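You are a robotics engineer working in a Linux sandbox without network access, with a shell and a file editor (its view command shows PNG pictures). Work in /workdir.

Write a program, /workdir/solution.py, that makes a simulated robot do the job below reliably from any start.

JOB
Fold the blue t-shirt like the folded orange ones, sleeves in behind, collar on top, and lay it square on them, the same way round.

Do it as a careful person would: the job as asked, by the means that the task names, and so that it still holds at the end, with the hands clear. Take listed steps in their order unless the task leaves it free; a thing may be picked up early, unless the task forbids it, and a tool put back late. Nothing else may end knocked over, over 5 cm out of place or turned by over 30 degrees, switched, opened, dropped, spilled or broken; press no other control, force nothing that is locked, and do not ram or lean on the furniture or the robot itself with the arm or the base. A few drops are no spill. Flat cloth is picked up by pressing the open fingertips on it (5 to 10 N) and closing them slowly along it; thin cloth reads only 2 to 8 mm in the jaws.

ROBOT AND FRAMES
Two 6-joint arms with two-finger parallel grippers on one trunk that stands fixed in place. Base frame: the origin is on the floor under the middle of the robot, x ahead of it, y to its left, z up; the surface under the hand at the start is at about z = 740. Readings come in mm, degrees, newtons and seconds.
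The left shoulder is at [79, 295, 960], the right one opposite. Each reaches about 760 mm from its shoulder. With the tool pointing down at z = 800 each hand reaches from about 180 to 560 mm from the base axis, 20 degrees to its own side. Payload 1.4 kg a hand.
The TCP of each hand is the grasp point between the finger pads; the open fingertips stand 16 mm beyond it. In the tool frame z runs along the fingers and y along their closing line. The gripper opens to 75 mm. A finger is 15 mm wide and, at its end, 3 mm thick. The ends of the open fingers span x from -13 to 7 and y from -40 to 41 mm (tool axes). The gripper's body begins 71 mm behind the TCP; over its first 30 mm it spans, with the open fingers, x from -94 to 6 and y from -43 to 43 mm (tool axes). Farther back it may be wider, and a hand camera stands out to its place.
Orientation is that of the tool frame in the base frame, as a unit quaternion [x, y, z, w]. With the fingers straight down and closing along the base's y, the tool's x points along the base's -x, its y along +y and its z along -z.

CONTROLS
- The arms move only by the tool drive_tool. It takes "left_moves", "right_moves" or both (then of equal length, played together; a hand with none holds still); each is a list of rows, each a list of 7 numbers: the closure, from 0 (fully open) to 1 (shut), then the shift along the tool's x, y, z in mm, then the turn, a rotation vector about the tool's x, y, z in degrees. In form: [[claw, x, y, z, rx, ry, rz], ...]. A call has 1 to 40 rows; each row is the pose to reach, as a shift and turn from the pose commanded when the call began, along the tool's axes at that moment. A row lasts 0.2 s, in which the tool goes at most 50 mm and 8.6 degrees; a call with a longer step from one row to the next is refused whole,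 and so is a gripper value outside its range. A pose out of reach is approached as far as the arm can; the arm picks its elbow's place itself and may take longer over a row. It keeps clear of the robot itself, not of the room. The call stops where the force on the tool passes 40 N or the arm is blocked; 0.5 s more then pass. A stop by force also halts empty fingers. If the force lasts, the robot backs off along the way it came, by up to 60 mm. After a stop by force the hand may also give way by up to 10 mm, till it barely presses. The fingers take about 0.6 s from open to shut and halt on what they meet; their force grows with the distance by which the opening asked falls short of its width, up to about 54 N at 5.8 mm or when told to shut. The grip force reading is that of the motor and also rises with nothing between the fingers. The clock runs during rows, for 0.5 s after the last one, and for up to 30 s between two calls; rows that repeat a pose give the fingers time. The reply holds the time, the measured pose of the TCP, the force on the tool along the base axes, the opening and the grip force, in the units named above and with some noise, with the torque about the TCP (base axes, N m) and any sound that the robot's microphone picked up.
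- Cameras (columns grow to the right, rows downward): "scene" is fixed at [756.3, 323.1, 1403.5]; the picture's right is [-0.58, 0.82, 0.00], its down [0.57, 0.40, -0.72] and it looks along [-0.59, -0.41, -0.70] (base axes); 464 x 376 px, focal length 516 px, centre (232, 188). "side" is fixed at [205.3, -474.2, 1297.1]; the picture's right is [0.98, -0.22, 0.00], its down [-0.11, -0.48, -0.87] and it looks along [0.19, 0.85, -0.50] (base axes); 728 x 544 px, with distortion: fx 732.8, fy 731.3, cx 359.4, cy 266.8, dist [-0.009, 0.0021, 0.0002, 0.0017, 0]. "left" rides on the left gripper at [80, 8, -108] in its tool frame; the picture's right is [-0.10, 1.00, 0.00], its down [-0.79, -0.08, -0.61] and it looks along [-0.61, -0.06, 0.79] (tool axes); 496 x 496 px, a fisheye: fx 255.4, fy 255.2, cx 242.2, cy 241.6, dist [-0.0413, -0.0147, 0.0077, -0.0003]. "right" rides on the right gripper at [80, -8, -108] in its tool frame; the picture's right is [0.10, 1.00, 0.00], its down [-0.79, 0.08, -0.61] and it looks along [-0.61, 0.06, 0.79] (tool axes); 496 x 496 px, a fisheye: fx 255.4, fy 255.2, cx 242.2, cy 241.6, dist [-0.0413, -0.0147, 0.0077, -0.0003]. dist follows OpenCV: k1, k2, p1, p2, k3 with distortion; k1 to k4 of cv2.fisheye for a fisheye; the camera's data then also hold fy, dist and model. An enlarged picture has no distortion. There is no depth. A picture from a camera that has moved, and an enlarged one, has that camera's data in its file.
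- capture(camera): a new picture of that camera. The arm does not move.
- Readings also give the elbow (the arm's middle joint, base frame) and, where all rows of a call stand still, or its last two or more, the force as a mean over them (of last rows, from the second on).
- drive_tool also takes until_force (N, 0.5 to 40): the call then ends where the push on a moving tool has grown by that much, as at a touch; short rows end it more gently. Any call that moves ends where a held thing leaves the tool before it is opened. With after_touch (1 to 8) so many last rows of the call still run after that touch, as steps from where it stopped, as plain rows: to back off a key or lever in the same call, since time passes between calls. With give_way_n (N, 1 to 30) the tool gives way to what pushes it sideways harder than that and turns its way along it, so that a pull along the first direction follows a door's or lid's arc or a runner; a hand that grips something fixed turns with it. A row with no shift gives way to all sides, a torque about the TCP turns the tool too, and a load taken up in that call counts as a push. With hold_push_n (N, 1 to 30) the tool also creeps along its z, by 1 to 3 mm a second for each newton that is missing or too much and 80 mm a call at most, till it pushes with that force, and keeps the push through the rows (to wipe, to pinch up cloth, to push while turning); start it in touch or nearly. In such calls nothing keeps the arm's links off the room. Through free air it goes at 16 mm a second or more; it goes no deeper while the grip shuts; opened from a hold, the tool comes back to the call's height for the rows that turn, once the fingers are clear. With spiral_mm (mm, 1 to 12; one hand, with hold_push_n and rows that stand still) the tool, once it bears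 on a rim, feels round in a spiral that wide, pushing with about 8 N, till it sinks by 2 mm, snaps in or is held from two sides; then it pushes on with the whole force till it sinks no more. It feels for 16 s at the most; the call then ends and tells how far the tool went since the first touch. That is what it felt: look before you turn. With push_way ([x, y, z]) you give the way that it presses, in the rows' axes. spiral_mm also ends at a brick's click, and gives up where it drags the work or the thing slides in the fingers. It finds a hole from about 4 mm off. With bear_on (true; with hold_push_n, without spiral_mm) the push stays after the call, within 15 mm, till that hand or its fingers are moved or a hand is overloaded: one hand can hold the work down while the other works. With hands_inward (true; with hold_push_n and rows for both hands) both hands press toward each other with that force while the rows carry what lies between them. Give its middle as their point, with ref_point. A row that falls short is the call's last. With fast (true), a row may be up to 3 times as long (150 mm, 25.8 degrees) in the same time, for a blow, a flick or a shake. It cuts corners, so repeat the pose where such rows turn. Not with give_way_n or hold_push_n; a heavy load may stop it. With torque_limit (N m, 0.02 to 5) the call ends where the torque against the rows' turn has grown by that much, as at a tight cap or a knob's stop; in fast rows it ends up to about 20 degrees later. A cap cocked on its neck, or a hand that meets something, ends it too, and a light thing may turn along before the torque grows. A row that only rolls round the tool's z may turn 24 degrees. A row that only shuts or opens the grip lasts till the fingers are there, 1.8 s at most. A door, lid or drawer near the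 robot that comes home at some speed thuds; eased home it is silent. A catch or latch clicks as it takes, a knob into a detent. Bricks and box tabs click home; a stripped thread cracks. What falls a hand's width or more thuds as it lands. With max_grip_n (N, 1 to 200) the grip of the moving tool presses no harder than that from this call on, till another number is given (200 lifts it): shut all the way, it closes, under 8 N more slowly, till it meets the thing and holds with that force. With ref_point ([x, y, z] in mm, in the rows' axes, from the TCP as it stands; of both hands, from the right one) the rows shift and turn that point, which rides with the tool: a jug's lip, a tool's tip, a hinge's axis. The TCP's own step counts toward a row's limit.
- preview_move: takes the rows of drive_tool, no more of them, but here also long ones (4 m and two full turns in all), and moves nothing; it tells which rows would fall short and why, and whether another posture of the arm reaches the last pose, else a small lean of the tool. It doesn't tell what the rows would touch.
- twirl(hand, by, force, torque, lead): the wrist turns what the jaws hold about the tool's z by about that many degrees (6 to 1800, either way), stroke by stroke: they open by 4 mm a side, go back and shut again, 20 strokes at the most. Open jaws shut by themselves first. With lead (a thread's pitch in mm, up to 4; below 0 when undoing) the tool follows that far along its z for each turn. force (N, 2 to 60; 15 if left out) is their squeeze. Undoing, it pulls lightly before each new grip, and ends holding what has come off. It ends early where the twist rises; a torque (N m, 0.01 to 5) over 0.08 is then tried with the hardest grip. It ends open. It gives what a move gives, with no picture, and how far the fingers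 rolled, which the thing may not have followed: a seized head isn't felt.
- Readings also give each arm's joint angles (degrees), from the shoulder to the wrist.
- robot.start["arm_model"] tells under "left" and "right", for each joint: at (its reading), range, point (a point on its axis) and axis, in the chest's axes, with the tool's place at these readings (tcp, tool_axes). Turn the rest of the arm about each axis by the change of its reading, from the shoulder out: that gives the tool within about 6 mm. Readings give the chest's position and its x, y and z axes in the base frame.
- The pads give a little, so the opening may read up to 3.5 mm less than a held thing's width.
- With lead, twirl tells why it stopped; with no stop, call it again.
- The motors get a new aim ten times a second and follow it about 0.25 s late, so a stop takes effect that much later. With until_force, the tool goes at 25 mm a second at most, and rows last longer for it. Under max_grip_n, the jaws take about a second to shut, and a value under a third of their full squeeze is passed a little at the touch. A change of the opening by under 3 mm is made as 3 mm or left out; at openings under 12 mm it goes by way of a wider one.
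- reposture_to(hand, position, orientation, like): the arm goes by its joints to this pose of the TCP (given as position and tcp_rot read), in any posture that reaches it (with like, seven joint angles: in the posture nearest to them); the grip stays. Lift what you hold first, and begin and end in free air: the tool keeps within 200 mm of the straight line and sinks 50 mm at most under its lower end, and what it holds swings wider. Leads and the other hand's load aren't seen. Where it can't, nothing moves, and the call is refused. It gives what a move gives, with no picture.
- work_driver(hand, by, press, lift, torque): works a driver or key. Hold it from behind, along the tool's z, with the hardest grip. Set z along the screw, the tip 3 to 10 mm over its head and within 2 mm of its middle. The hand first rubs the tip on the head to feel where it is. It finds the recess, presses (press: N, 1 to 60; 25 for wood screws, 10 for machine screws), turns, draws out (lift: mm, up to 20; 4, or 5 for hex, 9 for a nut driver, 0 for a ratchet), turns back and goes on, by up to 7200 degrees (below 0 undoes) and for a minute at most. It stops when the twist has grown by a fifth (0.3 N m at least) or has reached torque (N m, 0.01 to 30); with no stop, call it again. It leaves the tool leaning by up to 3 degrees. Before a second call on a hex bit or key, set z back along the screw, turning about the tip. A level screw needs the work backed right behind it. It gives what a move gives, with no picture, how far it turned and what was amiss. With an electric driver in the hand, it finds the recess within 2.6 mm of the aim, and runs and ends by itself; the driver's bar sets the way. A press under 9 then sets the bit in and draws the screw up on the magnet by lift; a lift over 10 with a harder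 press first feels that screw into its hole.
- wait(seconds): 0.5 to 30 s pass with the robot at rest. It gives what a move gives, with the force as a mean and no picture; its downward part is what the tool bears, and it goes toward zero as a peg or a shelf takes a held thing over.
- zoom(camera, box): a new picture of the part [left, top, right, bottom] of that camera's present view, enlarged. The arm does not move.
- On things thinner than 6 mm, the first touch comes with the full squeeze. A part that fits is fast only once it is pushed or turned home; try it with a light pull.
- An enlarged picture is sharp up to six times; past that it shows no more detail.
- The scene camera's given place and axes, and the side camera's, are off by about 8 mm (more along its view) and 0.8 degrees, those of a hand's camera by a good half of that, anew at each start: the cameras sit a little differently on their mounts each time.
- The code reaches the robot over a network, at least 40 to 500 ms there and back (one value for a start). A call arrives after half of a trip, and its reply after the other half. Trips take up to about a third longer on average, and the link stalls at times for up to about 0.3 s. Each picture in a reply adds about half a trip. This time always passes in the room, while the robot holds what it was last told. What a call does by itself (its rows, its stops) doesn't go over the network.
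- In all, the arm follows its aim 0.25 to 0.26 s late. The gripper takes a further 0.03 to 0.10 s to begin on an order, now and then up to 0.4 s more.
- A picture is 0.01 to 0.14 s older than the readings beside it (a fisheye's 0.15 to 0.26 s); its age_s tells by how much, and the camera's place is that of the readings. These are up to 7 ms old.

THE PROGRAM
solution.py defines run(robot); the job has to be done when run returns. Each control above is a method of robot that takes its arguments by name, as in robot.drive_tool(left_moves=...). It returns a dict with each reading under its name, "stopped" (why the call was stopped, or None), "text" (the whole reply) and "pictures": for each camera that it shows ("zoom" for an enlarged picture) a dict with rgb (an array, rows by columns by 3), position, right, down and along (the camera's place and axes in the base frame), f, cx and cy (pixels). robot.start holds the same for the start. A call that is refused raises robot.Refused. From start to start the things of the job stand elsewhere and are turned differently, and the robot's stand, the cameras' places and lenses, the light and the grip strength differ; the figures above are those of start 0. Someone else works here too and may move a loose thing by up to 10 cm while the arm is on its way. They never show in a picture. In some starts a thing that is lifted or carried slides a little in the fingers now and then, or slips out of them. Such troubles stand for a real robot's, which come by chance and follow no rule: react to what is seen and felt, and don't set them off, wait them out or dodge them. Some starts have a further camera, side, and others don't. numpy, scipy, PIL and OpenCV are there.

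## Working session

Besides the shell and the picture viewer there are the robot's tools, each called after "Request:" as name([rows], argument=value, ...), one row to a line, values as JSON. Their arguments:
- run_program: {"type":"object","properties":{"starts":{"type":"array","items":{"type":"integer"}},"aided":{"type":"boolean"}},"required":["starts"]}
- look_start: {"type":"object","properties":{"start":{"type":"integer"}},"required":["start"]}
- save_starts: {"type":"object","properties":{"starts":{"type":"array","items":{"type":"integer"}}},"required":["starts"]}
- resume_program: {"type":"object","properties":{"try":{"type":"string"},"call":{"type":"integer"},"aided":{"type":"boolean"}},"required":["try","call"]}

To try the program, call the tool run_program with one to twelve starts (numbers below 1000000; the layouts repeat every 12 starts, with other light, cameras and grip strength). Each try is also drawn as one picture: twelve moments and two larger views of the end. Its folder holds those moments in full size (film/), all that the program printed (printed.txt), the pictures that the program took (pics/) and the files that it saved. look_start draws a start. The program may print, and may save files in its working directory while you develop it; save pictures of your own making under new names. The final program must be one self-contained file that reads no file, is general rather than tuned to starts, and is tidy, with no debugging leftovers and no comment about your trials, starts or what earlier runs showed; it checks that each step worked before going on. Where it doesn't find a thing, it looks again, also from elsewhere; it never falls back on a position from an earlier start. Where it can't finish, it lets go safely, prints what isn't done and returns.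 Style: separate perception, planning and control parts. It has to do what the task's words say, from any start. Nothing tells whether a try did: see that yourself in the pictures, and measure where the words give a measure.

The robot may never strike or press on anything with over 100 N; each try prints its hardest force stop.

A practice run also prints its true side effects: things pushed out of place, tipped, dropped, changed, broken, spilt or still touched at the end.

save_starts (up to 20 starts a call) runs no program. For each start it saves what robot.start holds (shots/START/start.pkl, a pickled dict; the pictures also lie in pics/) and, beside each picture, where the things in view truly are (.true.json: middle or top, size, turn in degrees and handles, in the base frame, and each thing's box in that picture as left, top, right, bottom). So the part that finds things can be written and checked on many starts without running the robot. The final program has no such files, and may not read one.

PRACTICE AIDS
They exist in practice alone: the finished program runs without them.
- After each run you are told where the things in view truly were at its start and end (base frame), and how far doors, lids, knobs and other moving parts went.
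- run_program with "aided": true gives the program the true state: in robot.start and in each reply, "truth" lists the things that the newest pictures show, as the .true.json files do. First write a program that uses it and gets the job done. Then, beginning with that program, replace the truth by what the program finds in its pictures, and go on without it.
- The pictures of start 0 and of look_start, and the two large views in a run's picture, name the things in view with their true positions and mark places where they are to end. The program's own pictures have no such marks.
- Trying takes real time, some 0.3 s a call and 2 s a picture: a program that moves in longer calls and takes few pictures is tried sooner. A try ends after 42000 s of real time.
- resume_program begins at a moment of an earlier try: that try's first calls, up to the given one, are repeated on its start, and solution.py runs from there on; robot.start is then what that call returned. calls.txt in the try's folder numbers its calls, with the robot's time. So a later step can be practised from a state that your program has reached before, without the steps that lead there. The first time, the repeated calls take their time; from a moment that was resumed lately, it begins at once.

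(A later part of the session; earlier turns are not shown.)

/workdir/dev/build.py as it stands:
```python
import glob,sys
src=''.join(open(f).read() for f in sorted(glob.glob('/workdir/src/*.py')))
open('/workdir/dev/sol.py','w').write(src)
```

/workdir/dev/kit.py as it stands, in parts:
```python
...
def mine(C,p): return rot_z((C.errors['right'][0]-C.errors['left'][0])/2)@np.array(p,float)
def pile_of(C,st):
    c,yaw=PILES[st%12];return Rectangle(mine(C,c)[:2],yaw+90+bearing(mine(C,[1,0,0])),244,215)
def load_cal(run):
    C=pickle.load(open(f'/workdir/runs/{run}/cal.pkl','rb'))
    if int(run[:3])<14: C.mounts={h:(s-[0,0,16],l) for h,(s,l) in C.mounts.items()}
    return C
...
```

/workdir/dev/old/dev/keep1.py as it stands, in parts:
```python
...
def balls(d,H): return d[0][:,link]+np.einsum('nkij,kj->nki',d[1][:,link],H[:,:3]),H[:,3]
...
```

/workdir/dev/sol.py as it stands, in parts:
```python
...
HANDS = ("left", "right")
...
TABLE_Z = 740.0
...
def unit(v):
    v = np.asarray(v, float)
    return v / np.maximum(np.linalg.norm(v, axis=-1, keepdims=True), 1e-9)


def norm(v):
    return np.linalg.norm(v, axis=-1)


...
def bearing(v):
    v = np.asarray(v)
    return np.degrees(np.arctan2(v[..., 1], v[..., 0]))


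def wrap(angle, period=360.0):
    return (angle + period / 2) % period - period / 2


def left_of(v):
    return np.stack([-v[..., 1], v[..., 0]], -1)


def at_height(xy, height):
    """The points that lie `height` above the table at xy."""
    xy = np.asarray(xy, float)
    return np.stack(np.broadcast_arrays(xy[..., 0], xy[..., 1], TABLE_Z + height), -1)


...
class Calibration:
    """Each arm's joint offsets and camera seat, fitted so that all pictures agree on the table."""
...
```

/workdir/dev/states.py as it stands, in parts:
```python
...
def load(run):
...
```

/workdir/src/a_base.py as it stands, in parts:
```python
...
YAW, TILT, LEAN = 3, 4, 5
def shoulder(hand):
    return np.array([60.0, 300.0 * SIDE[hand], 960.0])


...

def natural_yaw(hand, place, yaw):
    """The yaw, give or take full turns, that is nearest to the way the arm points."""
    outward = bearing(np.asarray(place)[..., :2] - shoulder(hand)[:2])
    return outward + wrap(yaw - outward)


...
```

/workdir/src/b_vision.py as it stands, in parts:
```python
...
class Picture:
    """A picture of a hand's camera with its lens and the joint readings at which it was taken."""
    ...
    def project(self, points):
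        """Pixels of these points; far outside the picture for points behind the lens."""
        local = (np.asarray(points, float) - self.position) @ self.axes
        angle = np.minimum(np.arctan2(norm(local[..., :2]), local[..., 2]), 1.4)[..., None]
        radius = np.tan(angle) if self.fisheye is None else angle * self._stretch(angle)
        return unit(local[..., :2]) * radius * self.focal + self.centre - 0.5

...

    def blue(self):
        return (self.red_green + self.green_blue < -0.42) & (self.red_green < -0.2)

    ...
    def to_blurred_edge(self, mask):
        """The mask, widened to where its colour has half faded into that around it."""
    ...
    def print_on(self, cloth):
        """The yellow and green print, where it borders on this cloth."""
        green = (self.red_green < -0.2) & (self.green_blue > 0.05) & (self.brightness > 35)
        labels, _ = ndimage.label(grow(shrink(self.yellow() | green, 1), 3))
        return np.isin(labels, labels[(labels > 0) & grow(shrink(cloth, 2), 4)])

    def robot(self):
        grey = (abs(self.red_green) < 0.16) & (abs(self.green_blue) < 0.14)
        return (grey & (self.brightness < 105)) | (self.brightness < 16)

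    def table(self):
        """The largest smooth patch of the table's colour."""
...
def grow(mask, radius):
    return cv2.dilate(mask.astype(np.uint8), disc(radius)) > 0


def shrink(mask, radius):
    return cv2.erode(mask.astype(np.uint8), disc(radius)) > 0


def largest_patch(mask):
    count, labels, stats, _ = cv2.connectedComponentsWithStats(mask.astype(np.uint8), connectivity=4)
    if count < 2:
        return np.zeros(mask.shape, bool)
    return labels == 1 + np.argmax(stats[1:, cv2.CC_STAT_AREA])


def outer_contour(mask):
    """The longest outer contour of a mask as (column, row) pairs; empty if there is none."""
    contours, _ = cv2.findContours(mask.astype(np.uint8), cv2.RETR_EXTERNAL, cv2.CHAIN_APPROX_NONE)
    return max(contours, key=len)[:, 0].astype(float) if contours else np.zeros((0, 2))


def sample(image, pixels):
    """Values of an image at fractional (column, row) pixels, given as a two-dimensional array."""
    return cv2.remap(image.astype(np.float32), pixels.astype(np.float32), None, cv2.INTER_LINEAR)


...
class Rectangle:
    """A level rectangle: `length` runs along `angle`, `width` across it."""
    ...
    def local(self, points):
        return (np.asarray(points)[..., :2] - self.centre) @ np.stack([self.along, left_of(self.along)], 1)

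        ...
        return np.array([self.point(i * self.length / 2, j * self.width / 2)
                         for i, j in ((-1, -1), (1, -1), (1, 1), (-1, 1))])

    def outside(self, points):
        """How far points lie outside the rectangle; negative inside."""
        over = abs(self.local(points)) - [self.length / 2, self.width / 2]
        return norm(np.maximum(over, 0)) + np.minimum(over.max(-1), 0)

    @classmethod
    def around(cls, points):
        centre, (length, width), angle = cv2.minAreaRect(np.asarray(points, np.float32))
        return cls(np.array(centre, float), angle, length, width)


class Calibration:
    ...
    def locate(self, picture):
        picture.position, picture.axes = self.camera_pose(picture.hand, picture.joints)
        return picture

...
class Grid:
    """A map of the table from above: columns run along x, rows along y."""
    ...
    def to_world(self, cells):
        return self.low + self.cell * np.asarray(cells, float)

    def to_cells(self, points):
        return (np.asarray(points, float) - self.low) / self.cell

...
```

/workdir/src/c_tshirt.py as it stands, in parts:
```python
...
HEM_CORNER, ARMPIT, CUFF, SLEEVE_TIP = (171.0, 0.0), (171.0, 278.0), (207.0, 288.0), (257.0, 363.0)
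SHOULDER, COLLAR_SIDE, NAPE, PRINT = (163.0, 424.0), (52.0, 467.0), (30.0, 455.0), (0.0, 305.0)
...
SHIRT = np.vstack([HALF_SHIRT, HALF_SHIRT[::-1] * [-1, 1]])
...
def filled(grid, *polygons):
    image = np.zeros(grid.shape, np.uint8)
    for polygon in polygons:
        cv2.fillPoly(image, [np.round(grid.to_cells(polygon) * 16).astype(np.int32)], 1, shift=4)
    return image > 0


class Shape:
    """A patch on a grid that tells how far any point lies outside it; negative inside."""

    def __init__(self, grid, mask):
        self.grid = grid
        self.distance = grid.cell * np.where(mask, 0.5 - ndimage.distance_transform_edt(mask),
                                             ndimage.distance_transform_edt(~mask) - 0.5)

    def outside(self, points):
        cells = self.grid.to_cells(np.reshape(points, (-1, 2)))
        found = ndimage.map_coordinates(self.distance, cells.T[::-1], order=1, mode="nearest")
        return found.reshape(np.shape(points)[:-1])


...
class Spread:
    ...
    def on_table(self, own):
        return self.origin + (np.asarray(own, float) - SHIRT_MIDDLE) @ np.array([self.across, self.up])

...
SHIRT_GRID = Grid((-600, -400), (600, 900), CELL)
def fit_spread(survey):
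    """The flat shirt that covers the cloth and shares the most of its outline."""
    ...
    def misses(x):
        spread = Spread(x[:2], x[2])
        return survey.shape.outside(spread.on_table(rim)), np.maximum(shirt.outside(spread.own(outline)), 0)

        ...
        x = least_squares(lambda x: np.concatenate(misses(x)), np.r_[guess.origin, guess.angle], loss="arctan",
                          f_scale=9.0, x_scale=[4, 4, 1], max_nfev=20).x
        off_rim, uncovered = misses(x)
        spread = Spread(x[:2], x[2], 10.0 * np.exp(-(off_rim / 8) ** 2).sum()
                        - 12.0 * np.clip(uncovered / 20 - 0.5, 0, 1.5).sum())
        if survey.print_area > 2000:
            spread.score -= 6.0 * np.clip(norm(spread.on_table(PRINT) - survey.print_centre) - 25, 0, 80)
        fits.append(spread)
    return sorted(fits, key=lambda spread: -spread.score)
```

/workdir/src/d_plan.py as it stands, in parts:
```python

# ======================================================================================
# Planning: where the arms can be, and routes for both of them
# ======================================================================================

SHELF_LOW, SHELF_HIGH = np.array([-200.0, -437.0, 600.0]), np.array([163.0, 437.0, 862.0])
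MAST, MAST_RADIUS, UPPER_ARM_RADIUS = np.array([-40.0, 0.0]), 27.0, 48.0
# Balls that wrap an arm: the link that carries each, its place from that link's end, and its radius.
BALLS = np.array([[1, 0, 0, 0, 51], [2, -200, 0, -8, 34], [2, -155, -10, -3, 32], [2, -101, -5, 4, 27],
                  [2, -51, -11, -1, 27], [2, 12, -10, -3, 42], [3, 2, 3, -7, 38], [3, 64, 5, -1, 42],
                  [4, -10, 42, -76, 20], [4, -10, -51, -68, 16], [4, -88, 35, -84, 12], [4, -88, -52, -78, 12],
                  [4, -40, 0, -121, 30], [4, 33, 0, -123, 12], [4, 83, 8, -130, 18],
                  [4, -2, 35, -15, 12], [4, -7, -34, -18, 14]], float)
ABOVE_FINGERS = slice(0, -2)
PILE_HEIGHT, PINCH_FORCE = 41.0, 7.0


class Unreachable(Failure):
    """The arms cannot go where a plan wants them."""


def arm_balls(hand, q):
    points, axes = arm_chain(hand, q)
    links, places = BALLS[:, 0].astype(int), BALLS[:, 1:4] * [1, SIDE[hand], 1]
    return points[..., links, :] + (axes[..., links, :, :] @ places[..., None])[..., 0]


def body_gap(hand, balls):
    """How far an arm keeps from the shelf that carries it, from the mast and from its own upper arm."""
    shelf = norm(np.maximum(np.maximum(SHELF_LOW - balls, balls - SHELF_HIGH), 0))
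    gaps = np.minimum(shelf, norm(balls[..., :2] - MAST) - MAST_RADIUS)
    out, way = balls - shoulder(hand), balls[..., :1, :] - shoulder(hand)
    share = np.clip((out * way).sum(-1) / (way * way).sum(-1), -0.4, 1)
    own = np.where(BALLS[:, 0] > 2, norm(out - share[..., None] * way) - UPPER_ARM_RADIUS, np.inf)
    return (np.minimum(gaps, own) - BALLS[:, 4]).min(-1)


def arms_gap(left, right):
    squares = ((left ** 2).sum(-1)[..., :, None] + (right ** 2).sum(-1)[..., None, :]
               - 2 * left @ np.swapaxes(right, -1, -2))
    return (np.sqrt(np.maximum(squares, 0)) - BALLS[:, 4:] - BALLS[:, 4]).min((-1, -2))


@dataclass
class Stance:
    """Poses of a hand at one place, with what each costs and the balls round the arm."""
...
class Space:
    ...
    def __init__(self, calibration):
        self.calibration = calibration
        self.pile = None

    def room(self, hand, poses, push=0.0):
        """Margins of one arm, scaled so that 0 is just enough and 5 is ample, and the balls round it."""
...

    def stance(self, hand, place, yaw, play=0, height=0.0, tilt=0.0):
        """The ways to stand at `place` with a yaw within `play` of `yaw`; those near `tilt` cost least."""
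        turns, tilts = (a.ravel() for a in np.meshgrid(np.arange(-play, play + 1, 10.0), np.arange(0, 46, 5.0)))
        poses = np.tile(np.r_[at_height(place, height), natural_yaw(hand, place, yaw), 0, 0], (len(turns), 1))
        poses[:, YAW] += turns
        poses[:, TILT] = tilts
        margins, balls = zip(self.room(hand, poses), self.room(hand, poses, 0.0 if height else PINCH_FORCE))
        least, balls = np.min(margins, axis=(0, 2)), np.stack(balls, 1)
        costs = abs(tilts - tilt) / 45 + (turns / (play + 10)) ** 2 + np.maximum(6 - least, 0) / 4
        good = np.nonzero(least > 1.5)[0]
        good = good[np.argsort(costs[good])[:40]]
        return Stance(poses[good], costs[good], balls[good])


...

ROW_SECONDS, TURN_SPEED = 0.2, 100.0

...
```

```bash
cd /workdir; cp -r src dev/old/src_ctx4b; python3 - <<'E'
import re
p='src/b_vision.py';s=open(p).read()
s=s.replace('''        """The yellow and green print, where it borders on this cloth."""
        green = (self.red_green < -0.2) & (self.green_blue > 0.05) & (self.brightness > 35)
        labels, _ = ndimage.label(grow(shrink(self.yellow() | green, 1), 3))
        return np.isin(labels, labels[(labels > 0) & grow(shrink(cloth, 2), 4)])
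''','''        """The yellow and green print, where it borders on this cloth and lies within its bounds."""
        green = (self.red_green < -0.2) & (self.green_blue > 0.05) & (self.brightness > 35)
        labels, _ = ndimage.label(grow(shrink(self.yellow() | green, 1), 3))
        return np.isin(labels, labels[(labels > 0) & grow(shrink(cloth, 2), 4)]) & hulls(grow(shrink(cloth, 1), 3))
''')
s=s.replace('''def outer_contour(mask):''','''def hulls(mask):
    """The mask with each patch filled out to its convex hull."""
    image = mask.astype(np.uint8)
    for contour in cv2.findContours(image.copy(), cv2.RETR_EXTERNAL, cv2.CHAIN_APPROX_SIMPLE)[0]:
        cv2.fillConvexPoly(image, cv2.convexHull(contour), 1)
    return image > 0


def outer_contour(mask):''')
s=s.replace('''    def blue(self):''','''    def box_around(self, points, margin=14):
        """The square part of the picture that shows these points."""
        pixels, size = self.project(points), min(self.rgb.shape[:2]) - 1
        low, high = pixels.min(0) - margin, pixels.max(0) + margin
        half = np.clip((high - low).max(), 90, size) / 2
        middle = np.clip((low + high) / 2, half, size - half)
        return [int(v) for v in (*(middle - half), *(middle + half))]

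    def blue(self):''')
s=s.replace('''    @classmethod
    def around(cls, points):''','''    def facing(self, way):
        """The same rectangle, with its length along the side that points most nearly this way."""
        quarters = int(round(wrap(bearing(way) - self.angle) / 90))
        sides = (self.width, self.length) if quarters % 2 else (self.length, self.width)
        return Rectangle(self.centre, wrap(self.angle + 90 * quarters), *sides)

    @classmethod
    def around(cls, points):''')
open(p,'w').write(s)

open('src/c_survey.py','w').write('''

# ======================================================================================
# Perception: garments seen from above
# ======================================================================================

CELL = 2.5
PILE_HEIGHT = 41.0
# Heights above the table between which a garment's edge is widest.
FLAT, FOLDED, PILED, STACKED = (5.0,), (6.0, 14.0), (12.0, 32.0), (PILE_HEIGHT + 6.0, PILE_HEIGHT + 14.0)


def resample(loop, step):
    """Points at even steps along a closed outline."""
    loop = np.vstack([loop, loop[:1]])
    length = np.r_[0.0, np.cumsum(norm(np.diff(loop, axis=0)))]
    places = np.linspace(0, length[-1], max(int(length[-1] / step), 8), endpoint=False)
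    return np.stack([np.interp(places, length, loop[:, k]) for k in range(2)], 1)


def polygon_area(loop):
    return 0.5 * (left_of(loop) * np.roll(loop, -1, 0)).sum()


class Shape:
    """A patch on a grid that tells how far any point lies outside it; negative inside."""

    def __init__(self, grid, mask):
        self.grid = grid
        self.distance = grid.cell * np.where(mask, 0.5 - ndimage.distance_transform_edt(mask),
                                             ndimage.distance_transform_edt(~mask) - 0.5)

    def outside(self, points):
        cells = self.grid.to_cells(np.reshape(points, (-1, 2)))
        found = ndimage.map_coordinates(self.distance, cells.T[::-1], order=1, mode="nearest")
        return found.reshape(np.shape(points)[:-1])

    def stretch(self, point, way):
        """From where to where the line through `point` runs over the patch; nothing if it misses."""
        steps = np.arange(-650.0, 650.0)
        inside = steps[self.outside(point + steps[:, None] * way) < 0]
        return inside[[0, -1]] if len(inside) else np.zeros(2)


@dataclass
class Corner:
    """A place where the cloth's outline juts out."""
    tip: np.ndarray
    inward: np.ndarray
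    sharpness: float


class Survey:
    """What several pictures together show of the garment of one colour."""

    def __init__(self, pictures, table, colour, heights):
        corners = table.corners()
        self.grid = grid = Grid(np.maximum(corners.min(0) - 60, [-250, -1100]),
                                np.minimum(corners.max(0) + 60, [1100, 1100]), CELL)
        covered, bare, yellow = np.zeros((3, *grid.shape))
        for picture in pictures:
            cloth = colour(picture)
            printed = picture.print_on(cloth)
            cloth = shrink(grow(picture.to_blurred_edge(cloth) | shrink(printed, 1), 2), 2)
            hidden = grow(shrink(picture.robot() & ~cloth, 2), 4)
            for height in heights:
                pixels = grid.pixels(picture, TABLE_Z + height)
                covered += sample(cloth, pixels) > 0.5
                bare += sample(~cloth & ~hidden, pixels) > 0.5
            yellow += sample(printed, pixels) > 0.5
        mask = (covered > 0) & (bare == 0) & (table.outside(grid.points) < (50 if heights == FLAT else 0))
        self._describe(ndimage.binary_fill_holes(largest_patch(grow(shrink(mask, 1), 1))), yellow > 0)
        self.cut_off = (grow(self.mask, 2) & (covered + bare == 0)).sum() > 20

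    def _describe(self, mask, yellow):
        self.mask, printed = mask, mask & yellow
        self.area, self.print_area = mask.sum() * CELL ** 2, printed.sum() * CELL ** 2
        self.print_centre = self.grid.points[printed].mean(0) if printed.any() else None
        self.found = self.area > 8000
        if self.found:
            outline = self.grid.to_world(outer_contour(mask))
            outline = resample(ndimage.gaussian_filter1d(outline, 1.0, axis=0, mode="wrap"), 4.0)
            self.outline = outline if polygon_area(outline) > 0 else outline[::-1]
            self.centre = self.grid.points[mask].mean(0)
            self.shape = Shape(self.grid, mask)

    @property
    def face_up(self):
        return self.print_area > 2500

    def corners(self, span=10):
        ahead = unit(np.roll(self.outline, -span, 0) - self.outline)
        behind = unit(self.outline - np.roll(self.outline, span, 0))
        turn = np.degrees(np.arctan2((left_of(behind) * ahead).sum(1), (behind * ahead).sum(1)))
        peaks = (turn > 30) & (turn == ndimage.maximum_filter1d(turn, 2 * span - 3, mode="wrap"))
        return [Corner(self.outline[i], unit(ahead[i] - behind[i]), turn[i]) for i in np.nonzero(peaks)[0]]

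    def box(self, up):
        """The rectangle that follows the outline most closely, its length running toward `up`."""
        rough = Rectangle.around(self.outline).facing(up)
        x = least_squares(lambda x: Rectangle(x[:2], *x[2:]).outside(self.outline),
                          np.r_[rough.centre, rough.angle, rough.length - 5, rough.width - 5],
                          loss="soft_l1", f_scale=3.0).x
        return Rectangle(x[:2], *x[2:])
''')
s=open('src/c_tshirt.py').read()
a=s.index('class Shape:');b=s.index('@dataclass\nclass Spread')
s=s[:a]+s[b:]
s=s.replace("    return sorted(fits, key=lambda spread: -spread.score)\n","    return max(fits, key=lambda spread: spread.score)\n")
open('src/c_tshirt.py','w').write(s)
s=open('src/d_plan.py').read()
s=s.replace("PILE_HEIGHT, PINCH_FORCE = 41.0, 7.0","PINCH_FORCE = 7.0")
open('src/d_plan.py','w').write(s)
E
python3 dev/build.py; cat > dev/pile1.py <<'E'
import sys,glob;sys.path.insert(0,'/workdir/dev')
from kit import *
def pics(run,C):
    out=[]
    for f in sorted(glob.glob(f'/workdir/runs/{run}/shot_*.pkl')):
        d=pickle.load(open(f,'rb'))
        if d['cam'] in HANDS: p=C.locate(Picture(d['cam'],d['pic'],np.delete(np.array(d['read'][d['cam']+'_joint angles']),2)));p.name=f.split('shot_')[1][:-4];out.append(p)
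    return out
if __name__=='__main__':
  for st in range(12):
    run=f'013_start{st}';C=load_cal(run);T=pile_of(C,st);print('start',st)
    for p in pics(run,C):
        S=Survey([p],C.table,Picture.orange,PILED)
        if S.found and not S.cut_off and S.face_up:
            B=S.box(S.centre-S.print_centre);R=Rectangle.around(S.outline).facing(B.along)
            if norm(p.position[:2]-B.centre)<480: print('  ',p.name,int(norm(p.position[:2]-B.centre)),T.local(B.centre),round(wrap(B.angle-T.angle),1),int(B.length),int(B.width),'|',T.local(R.centre),round(wrap(R.angle-T.angle),1),int(R.length),int(R.width),'print',B.local(S.print_centre))
E
python3 dev/pile1.py
```

```text
start 0
   003_right 380 [-23.8   2.6] -2.5 221 196 | [-23.1   2.5] -0.5 232 203 print [-54.8   2.4]
   015_right 359 [-24.7  -1.7] -5.3 223 189 | [-22.5   3.2] -1.2 234 206 print [-51.2   2.6]
   018_right 383 [-23.    2.9] -1.9 222 197 | [-22.2   2. ] 0.5 233 204 print [-54.7   3. ]
start 1
start 2
   006_right 352 [-5.9 -1.7] -2.1 222 201 | [-5.7 -2. ] -0.3 232 206 print [-54.5   1.3]
   012_right 181 [-7.5 -3.6] -1.3 220 198 | [-5.4 -4.4] 0.8 235 205 print [-52.3   5.9]
   015_right 370 [-6.2 -0.8] -2.5 224 202 | [-5.4 -0.7] -1.4 234 207 print [-54.1   0.8]
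   018_right 357 [-5.5 -2.9] -2.4 223 198 | [-5.2 -3.6] -0.5 234 204 print [-55.4   3.4]
start 3
   003_right 279 [-13.5   2.4] -1.9 223 197 | [-13.5   1.5] 1.1 234 204 print [-54.8   2.7]
   006_right 260 [-13.9   4.1] -1.7 223 200 | [-13.9   3.2] 1.1 233 205 print [-54.3   1. ]
   012_right 131 [-13.7  -3. ] -2.1 221 196 | [-13.4  -4.3] 1.8 233 204 print [-54.9   3.9]
   015_right 265 [-13.1   3.2] -1.7 223 201 | [-13.    2.8] 0.2 234 207 print [-54.2   0.1]
   018_right 279 [-13.2   3.1] -1.8 224 196 | [-12.9   2.8] 0.3 234 203 print [-54.6   2.6]
start 4
start 5
   005_left 438 [-7.4  2.8] -2.3 224 202 | [-7.1  4.3] -1.5 235 210 print [-55.1  -0.7]
   014_left 408 [-7.9  0.6] -2.3 223 203 | [-7.3  2.2] -1.1 234 211 print [-53.1  -1.3]
   020_left 240 [-2.7  5.1] -2.5 225 204 | [-2.6  5.8] -0.9 236 210 print [-56.7  -0.6]
   021_left_z 240 [-3.   5.8] -2.2 226 205 | [-2.4  5.4] 0.2 238 211 print [-55.9  -0.8]
   025_left 220 [-2.4  4.2] -1.9 225 205 | [-2.1  4.9] -0.6 236 211 print [-56.8   0.3]
   026_left_z 220 [-2.6  4.2] -2.4 225 205 | [-1.7  4.9] -1.1 236 212 print [-58.2  -0.4]
start 6
   026_right_z 142 [-4.6 -4.8] -3.1 222 163 | [-5.3 -3.6] 0.3 233 201 print [-74.3   6. ]
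start 7
   006_right 302 [-8.8  2.4] -2.9 223 202 | [-8.5  1.9] -0.7 234 208 print [-54.8   1.2]
   012_right 116 [-6.5  2.2] -3.2 221 196 | [-6.4  2.2] -1.2 231 203 print [-55.8   4.1]
start 8
start 9
   003_right 357 [-14.4  -0.6] -3.0 223 191 | [-13.9   0.3] -0.5 233 202 print [-56.   6.]
   015_right 339 [-22.4   2.4] -3.6 206 193 | [-13.4   3.4] 0.3 233 204 print [-43.4   2.7]
   018_right 357 [-13.5  -0.3] -1.9 223 193 | [-13.6  -0.6] -0.5 232 202 print [-56.3   5.3]
start 10
   003_right 300 [-18.2   5.4] -2.2 223 198 | [-18.3   5.3] -0.2 233 204 print [-54.9   0.1]
   015_right 293 [-16.    5.9] -1.2 224 201 | [-15.9   6.5] 0.4 234 207 print [-55.9  -0.8]
   018_right 299 [-18.5   6. ] -2.2 223 198 | [-18.1   5.9] 0.2 234 204 print [-54.7  -0.6]
start 11
   003_right 409 [-12.7  -3.8] -3.1 222 192 | [-12.2  -4.3] -0.4 232 202 print [-55.    3.8]
   009_right 164 [-9.3 -2.7] -2.1 224 196 | [-9.6 -2.9] 0.3 235 203 print [-55.9   4.6]
   012_right 263 [-17.2  -6.1] -3.5 220 190 | [-14.9  -4.9] -3.0 233 199 print [-55.5   5.1]
   015_right 375 [-17.7  -7.9] -3.1 213 188 | [-12.4  -5.4] -0.9 233 202 print [-49.4   6.9]
   018_right 411 [-12.8  -3.5] -2.9 221 192 | [-12.3  -4.6] 0.9 231 201 print [-55.    4.4]
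```

```bash
cd /workdir; cat > /tmp/t.py <<'E'
import sys,glob;sys.path.insert(0,'/workdir/dev')
from pile1 import *
ims=[]
for st in (0,3,5,10,2):
    run=f'013_start{st}';C=load_cal(run)
    d=pickle.load(open(f'/workdir/runs/{run}/shot_003_right.pkl','rb'))
    print(st,[(t['name'][:8],t.get('centre'),t.get('size'),t.get('yaw')) for t in d['truth']],C.table,C.errors)
    P=pics(run,C);S=Survey(P[-8:-6] if 0 else P[:2],C.table,Picture.blue,FLAT);b=blue(d['truth']);print('   S1',mine(C,b['own_corners'][3]),min((k.tip for k in S.corners()),key=lambda t:norm(t-mine(C,b['own_corners'][3])[:2])))
    p=[q for q in P if q.name in('003_right' if st!=5 else '021_left_z',)][0];T=pile_of(C,st);im=p.rgb[...,::-1].copy();k=3
    bx=p.box_around(at_height(T.corners(),30),20);im=cv2.resize(im[bx[1]:bx[3],bx[0]:bx[2]],(480,480),interpolation=cv2.INTER_CUBIC);k=480/(bx[2]-bx[0])
    for z in(0,41): cv2.polylines(im,[((p.project(at_height(T.corners(),z))+.5-bx[:2])*k).astype(np.int32)],True,(0,255,0),1)
    ims.append(im)
cv2.imwrite('/tmp/a.png',np.hstack(ims[:3]))
E
python3 /tmp/t.py
```

```text
0 [('blue t-s', [490.0, 77.0, 766.0], None, None)] Rectangle(centre=array([539. , -59.2]), angle=np.float64(89.22511792143307), length=np.float64(1295.1178933108163), width=np.float64(706.1578417682357)) {'left': array([ 0.6, -0.3, -0.2,  0.9, -0.6,  2.3, -0.1, -1.3, -2.3, -0.1,  0.2,  0.1]), 'right': array([-1.6,  0.2,  0.2,  2.3, -2.1,  0.5,  0.5,  0.6,  0.4, -0.1, -0.1, -0.1])}
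   S1 [490.2 213.6 747. ] [468.5 214.6]
3 [('blue t-s', [553.0, 35.0, 766.0], None, None), ('folded o', [443.0, -321.0, 771.0], [215.0, 244.0, 21.0], -93.0), ('folded o', [441.0, -320.0, 750.0], [215.0, 244.0, 21.0], -96.0)] Rectangle(centre=array([594.6, -65.2]), angle=np.float64(-1.1433742327005845), length=np.float64(706.1132406474244), width=np.float64(1296.4714200941787)) {'left': array([ 1.7, -0.3, -0.1, -0.7,  0.8, -2.7, -0.7,  3. ,  0.4,  0.2, -0.1, -0.2]), 'right': array([-1.4, -0.3, -0.2,  3.5,  0.2, -0.8, -0.5,  3.8, -1.6, -0.3,  0.3, -0. ])}
   S1 [512.5 160.4 747. ] [504.  163.1]
5 [('blue t-s', [392.0, 265.0, 766.0], None, None)] Rectangle(centre=array([529.1, 334. ]), angle=np.float64(44.04768435333993), length=np.float64(716.6521671723252), width=np.float64(1318.278068109494)) {'left': array([ 0. , -0.6, -0.3,  0.2, -0.2, -1.5,  1.9,  0.7, -0.5,  0. , -0. , -0. ]), 'right': array([-0.9, -0.5, -0.4,  0.9, -2.5, -1.4,  1.4,  2.8, -3.3,  0.2,  0.2, -0. ])}
   S1 [268.5 337.  747. ] [273.  352.7]
10 [('blue t-s', [499.0, 90.0, 766.0], None, None), ('folded o', [469.0, -330.0, 771.0], [215.0, 244.0, 21.0], -65.0)] Rectangle(centre=array([589.5, -52.2]), angle=np.float64(89.61226965306098), length=np.float64(1295.8850797462046), width=np.float64(704.7191819291008)) {'left': array([ 0.5, -0.4, -0.1,  2.3,  1. ,  3.8,  2.2, -4.2, -5. , -0.2,  0.1,  0.2]), 'right': array([-0.6,  0.2,  0. ,  2.1, -0.9, -0.8, -0. ,  4.2, -0. ,  0. ,  0.2, -0.1])}
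   S1 [454.1 223.8 747. ] [441.9 221.8]
2 [('blue t-s', [445.0, -49.0, 766.0], None, None)] Rectangle(centre=array([ 609. , -151.9]), angle=np.float64(89.69640341747582), length=np.float64(1303.7645863823018), width=np.float64(710.2754497445884)) {'left': array([-0.2, -0.7, -0.2, -1.1,  0.2,  2.4,  2.1, -1.7, -5.6, -0.1,  0.2,  0.2]), 'right': array([-0.2,  0.3,  0.1, -2. ,  0.4,  0.7,  0.4,  2.2,  0.9, -0.1, -0.1, -0.2])}
   S1 [498.   86.9 747. ] [496.1  90.4]
```

View /tmp/a.png

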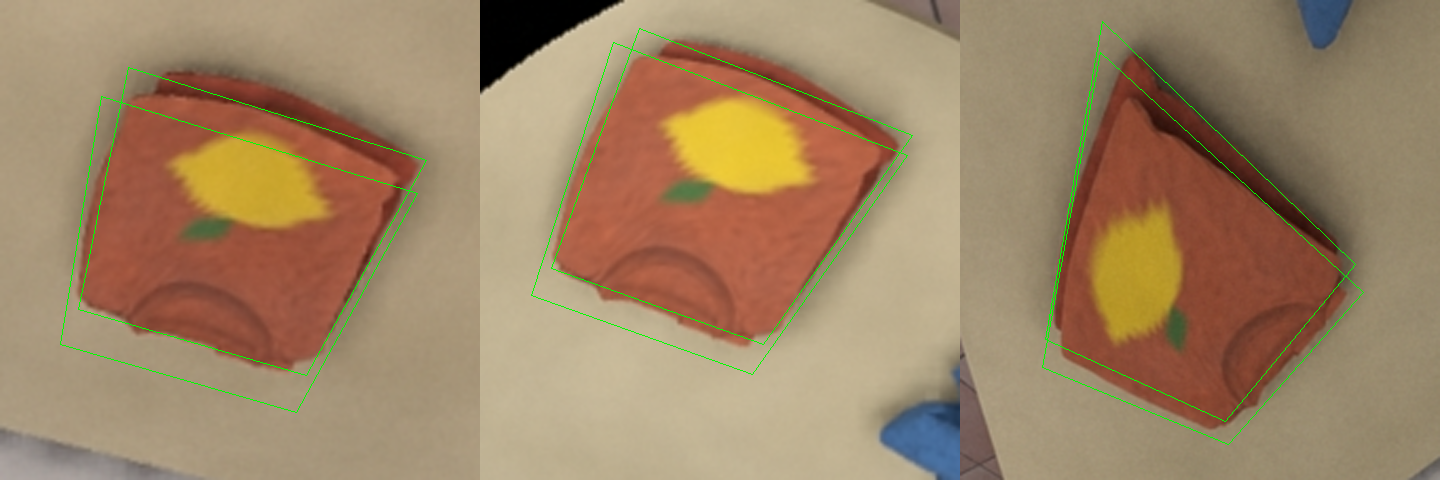

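```bash
cd /workdir; cat > /tmp/t.py <<'E'
import sys,glob;sys.path.insert(0,'/workdir/dev')
from pile1 import *
for run in ['009_start0','013_start0','009_start10','013_start10','013_start3','013_start9','013_start11']:
    st=int(run.split('start')[1]);C0=load_cal(run);start=pickle.load(open(f'/workdir/shots/{st}/start.pkl','rb'))
    P=pics(run,C0)[:12];C=Calibration(start);sh=C.fit(P)
    d=pickle.load(open(f'/workdir/runs/{run}/shot_003_right.pkl','rb'));b=blue(d['truth'])
    for K in(C0,C):
        Q=[K.locate(p) for p in P];S=Survey(Q[:2],K.table,Picture.blue,FLAT);t=mine(K,b['own_corners'][3])[:2]
        O=Survey([Q[1]],K.table,Picture.orange,PILED);T=pile_of(K,st)
        print(run,round(sh,2),K.table.centre,int(K.table.length),int(K.table.width),'S1',min((k.tip for k in S.corners()),key=lambda q:norm(q-t))-t,'pile',Rectangle.around(O.outline).centre-T.centre,K.errors['left'][:9],K.errors['right'][:9])
E
python3 /tmp/t.py
```

```text
009_start0 0.92 [540.4 -57.1] 1295 707 S1 [-19.1   1.3] pile [-21.8   2.8] [ 0.6 -0.2 -0.2  0.8 -0.4  2.5  0.3 -1.7 -2.6] [-1.3  0.3  0.2  2.2 -2.2  0.5 -0.8  0.5  0. ]
009_start0 0.92 [540.5 -57.1] 1295 707 S1 [-18.6   1.3] pile [-21.6   3.2] [ 0.6 -0.2 -0.2  0.8 -0.4  2.5  0.3 -1.7 -2.6] [-1.3  0.3  0.2  2.2 -2.2  0.5 -0.9  0.5  0. ]
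013_start0 0.93 [539.  -59.2] 1295 706 S1 [-21.7   1. ] pile [-22.9   3.8] [ 0.6 -0.3 -0.2  0.9 -0.6  2.3 -0.1 -1.3 -2.3] [-1.6  0.2  0.2  2.3 -2.1  0.5  0.5  0.6  0.4]
013_start0 0.93 [539.1 -59.2] 1295 706 S1 [-20.9   0.9] pile [-22.8   4.3] [ 0.6 -0.3 -0.2  0.9 -0.6  2.3 -0.1 -1.3 -2.3] [-1.6  0.2  0.2  2.3 -2.1  0.5  0.4  0.6  0.4]
009_start10 0.96 [591.2 -51.2] 1296 706 S1 [-12.5  -1.5] pile [-17.3  -2.6] [ 0.5 -0.4 -0.1  2.3  1.1  3.8  2.3 -4.2 -4.9] [-0.4  0.2  0.   2.  -0.8 -0.8 -0.5  4.6 -0.1]
009_start10 0.96 [591.4 -51.2] 1296 706 S1 [-15.4  -1.1] pile [-17.3  -2.7] [ 0.5 -0.4 -0.1  2.2  1.1  3.8  2.3 -4.2 -5. ] [-0.4  0.2  0.   2.  -0.8 -0.8 -0.5  4.6 -0.2]
013_start10 0.97 [589.5 -52.2] 1295 704 S1 [-12.2  -2. ] pile [-18.9  -2.8] [ 0.5 -0.4 -0.1  2.3  1.   3.8  2.2 -4.2 -5. ] [-0.6  0.2  0.   2.1 -0.9 -0.8 -0.   4.2 -0. ]
013_start10 0.97 [589.6 -52.1] 1295 704 S1 [-15.7  -2.1] pile [-18.9  -2.6] [ 0.5 -0.4 -0.1  2.3  1.   3.8  2.2 -4.2 -5. ] [-0.6  0.2  0.   2.1 -0.9 -0.9 -0.1  4.2 -0. ]
013_start3 0.95 [594.6 -65.2] 706 1296 S1 [-8.5  2.7] pile [-13.3   2.5] [ 1.7 -0.3 -0.1 -0.7  0.8 -2.7 -0.7  3.   0.4] [-1.4 -0.3 -0.2  3.5  0.2 -0.8 -0.5  3.8 -1.6]
013_start3 0.95 [594.8 -65.2] 706 1296 S1 [-7.5  2.9] pile [-13.1   2.5] [ 1.7 -0.3 -0.1 -0.7  0.8 -2.7 -0.7  3.   0.4] [-1.4 -0.3 -0.2  3.5  0.1 -0.8 -0.5  3.8 -1.6]
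013_start9 0.94 [601.5 -10.3] 704 1290 S1 [-6.7  1.8] pile [-12.5   6.2] [ 1.1 -0.2 -0.  -2.5 -0.5 -1.   1.1 -2.7 -1.2] [-1.1 -0.2 -0.   1.4 -0.8  3.3  1.3  3.  -1.9]
013_start9 0.94 [601.7 -10.3] 704 1290 S1 [-7.2  2.2] pile [-12.3   6.2] [ 1.1 -0.2 -0.  -2.5 -0.5 -1.   1.1 -2.7 -1.2] [-1.1 -0.2 -0.   1.3 -0.8  3.3  1.3  3.  -1.9]
013_start11 0.92 [551.2 -43.6] 707 1293 S1 [-9.7 -7.8] pile [-13.    0.1] [-1.3  0.1  0.2  1.2 -1.9 -1.  -0.   1.1  1. ] [ 0.7 -0.4 -0.3 -0.1 -1.6  2.4  2.5  4.9 -1.3]
013_start11 0.92 [551.3 -43.5] 707 1293 S1 [-8.3 -8.3] pile [-12.5   0.5] [-1.3  0.1  0.2  1.2 -1.9 -1.   0.   1.1  1. ] [ 0.7 -0.4 -0.3 -0.1 -1.6  2.4  2.5  4.9 -1.4]
```

```bash
cd /workdir; cat >> src/c_tshirt.py <<'E'


def top_edge(u):
    return np.interp(abs(u), *np.array([NAPE, COLLAR_SIDE, SHOULDER, SLEEVE_TIP]).T)


class Lie:
    """How the shirt lies: the flat shirt that fits it best, and where the cloth falls short of that."""

    def __init__(self, survey):
        self.survey, self.spread = survey, fit_spread(survey)
        self.known = self.spread.score > 400

    def miss(self, own):
        """How far these points of the flat shirt lie outside the cloth."""
        return self.survey.shape.outside(self.spread.on_table(own))

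    def line(self, hem, top):
        """Where the line from u = `hem` on the hem to u = `top` on the top edge truly ends, and how far off."""
        ends = self.spread.on_table([(hem, 0.0), (top, top_edge(top))])
        way = unit(ends[1] - ends[0])
        found = ends[0] + self.survey.shape.stretch(ends[0], way)[:, None] * way
        return found, norm(found - ends)

    def wing(self, side):
        """The share of the sleeve and flank on this side that lies spread out."""
        wing = SHIRT_GRID.points[filled(SHIRT_GRID, SHIRT) & (side * SHIRT_GRID.points[..., 0] > 115)]
        return np.mean(self.miss(wing[::7]) < 5)

    def panel_flaw(self, low, high):
        """By how much the hem or the top edge is out of place between u = `low` and u = `high`."""
        u = np.linspace(low, high, 25)
        return max(np.percentile(abs(self.miss(np.c_[u, v])), 90) for v in (0 * u, top_edge(u)))
E
python3 - <<'E'
p='/workdir/src/d_plan.py';s=open(p).read()
a=s.index('    def stance(self');b=s.index('ROW_SECONDS, TURN_SPEED')
s=s[:a]+'''    def ground(self, place):
        return PILE_HEIGHT if self.pile and self.pile.outside(place) < 5 else 0.0

    def settle(self, hand, place, height, yaw):
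        """The pose at this place and yaw that slopes just enough to leave the arm room."""
        slopes = np.arange(0.0, 86.0, 5.0)
        poses = sloping(hand, at_height(place, height), natural_yaw(hand, place, yaw), slopes, lean_share(height))
        return poses[np.argmax(np.minimum(self.room(hand, poses)[0].min(-1), 9) - slopes / 30)]

    def stance(self, hand, place, closing, play, wish=None):
        """The ways to pinch at `place`, closing within `play` of `closing`; a yaw near `wish` costs less."""
        senses, turns, tilts = (a.ravel() for a in np.meshgrid([-90, 90], np.linspace(-play, play, 2 * (play // 10) + 1),
                                                               np.arange(0, 46, 5.0)))
        ground = self.ground(place)
        poses = sloping(hand, at_height(place, ground), natural_yaw(hand, place, closing + senses + turns), 0, 0)
        poses[:, TILT] = tilts
        (free, balls), (pressed, _) = self.room(hand, poses), self.room(hand, poses, PINCH_FORCE)
        least = np.minimum(free, pressed).min(-1)
        if self.pile and not ground:
            least = np.minimum(least, (self.pile.outside(balls[:, -2:]).min(-1) - 14) / 2)
        costs = tilts / 45 + (turns / (play + 10)) ** 2 + np.maximum(6 - least, 0) / 4
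        if wish is not None:
            costs += np.maximum(abs(wrap(poses[:, YAW] - wish)) - play, 0) / 40
        good = np.nonzero(least > 1.5)[0]
        good = good[np.argsort(costs[good])[:30]]
        return Stance(poses[good], costs[good], balls[good])

    def together(self, places, closings, play, wishes=(None, None)):
        """The cost and the poses of the best way for both hands to pinch at once; no poses if there is none."""
        left, right = (self.stance(*asked, play, wish) for *asked, wish in zip(HANDS, places, closings, wishes))
        gaps = arms_gap(left.balls[:, None], right.balls)
        costs = np.where(gaps > 7, left.costs[:, None] + right.costs + np.maximum(25 - gaps, 0) / 12, np.inf)
        if not np.isfinite(costs).any():
            return np.inf, None
        i, j = np.unravel_index(costs.argmin(), costs.shape)
        return costs[i, j], {"left": left.poses[i], "right": right.poses[j]}


class Reach:
    """A table of the room that each arm has at one height, by place and yaw."""

    GRID, STEP = Grid((-210, -1020), (840, 1050), 30.0), 15.0

    def __init__(self, space, height):
        self.tables = {}
        slopes = (0.0, 15.0, 30.0, 45.0) if height < 100 else (40.0, 60.0, 80.0)
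        yaws = np.arange(0.0, 360.0 + self.STEP, self.STEP)
        for hand in HANDS:
            near = abs(norm(self.GRID.points - shoulder(hand)[:2]) - 460) < 330
            points = at_height(self.GRID.points[near], height)[:, None]
            self.tables[hand] = table = np.full((*self.GRID.shape, len(yaws)), -30.0)
            for slope in slopes:
                poses = sloping(hand, points, yaws, slope, lean_share(height))
                table[near] = np.maximum(table[near], space.room(hand, poses, 0.0 if height else PINCH_FORCE)[0].min(-1))

    def cost(self, hand, places, *yaws):
        """Nothing where the arm has ample room at one of these yaws, and much where it has none."""
        cells = np.moveaxis(self.GRID.to_cells(places), -1, 0)[::-1]
        margin = np.max([ndimage.map_coordinates(self.tables[hand], np.broadcast_arrays(*cells, yaw % 360 / self.STEP),
                                                 order=1, mode="nearest") for yaw in yaws], 0)
        return np.maximum(6 - margin, 0) / 5 + 1.5 * np.clip(2.5 - margin, 0, 12)


'''+s[b:]
s=s.replace('''@dataclass
class Stance:''','''def outward(hand, places):
    return bearing(np.asarray(places)[..., :2] - shoulder(hand)[:2])


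def lean_share(height):
    """How much of a slope may go into leaning: none for a pinch, little near the table."""
    return np.clip(height / 120, 0.3, 1.0) if height else 0.0


def sloping(hand, points, yaws, slopes, share):
    """Poses whose fingers slope away from the shoulder."""
    off = np.radians(outward(hand, points) - yaws)
    tilts = slopes * (np.cos(off) if share else 1.0)
    return np.stack(np.broadcast_arrays(*np.moveaxis(points, -1, 0), yaws, tilts, share * slopes * np.sin(off)), -1)


@dataclass
class Stance:''')
s=s.replace('''def natural_yaw''','''def natural_yaw''')
s=s.replace('''        self.pile = None

    def room(''','''        self.pile = None

    def room(''')
open(p,'w').write(s)
p='/workdir/src/a_base.py';s=open(p).read()
s=s.replace('''def natural_yaw(hand, place, yaw):
    """The yaw, give or take full turns, that is nearest to the way the arm points."""
    outward = bearing(np.asarray(place)[..., :2] - shoulder(hand)[:2])
    return outward + wrap(yaw - outward)
''','''def outward(hand, places):
    return bearing(np.asarray(places)[..., :2] - shoulder(hand)[:2])


def natural_yaw(hand, place, yaw, limit=180.0):
    """The yaw, give or take full turns, that is nearest to the way the arm points, and at most `limit` off it."""
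    return outward(hand, place) + np.clip(wrap(yaw - outward(hand, place)), -limit, limit)
''')
open(p,'w').write(s)
p='/workdir/src/d_plan.py';s=open(p).read()
s=s.replace('''def outward(hand, places):
    return bearing(np.asarray(places)[..., :2] - shoulder(hand)[:2])


''','')
open(p,'w').write(s)
E
git -C /workdir status 2>/dev/null | head -1; mv src/e_control.py src/g_control.py; mv src/f_legs.py src/e_legs.py; ls src
```

```text
a_base.py
b_vision.py
c_survey.py
c_tshirt.py
d_plan.py
e_legs.py
g_control.py
```

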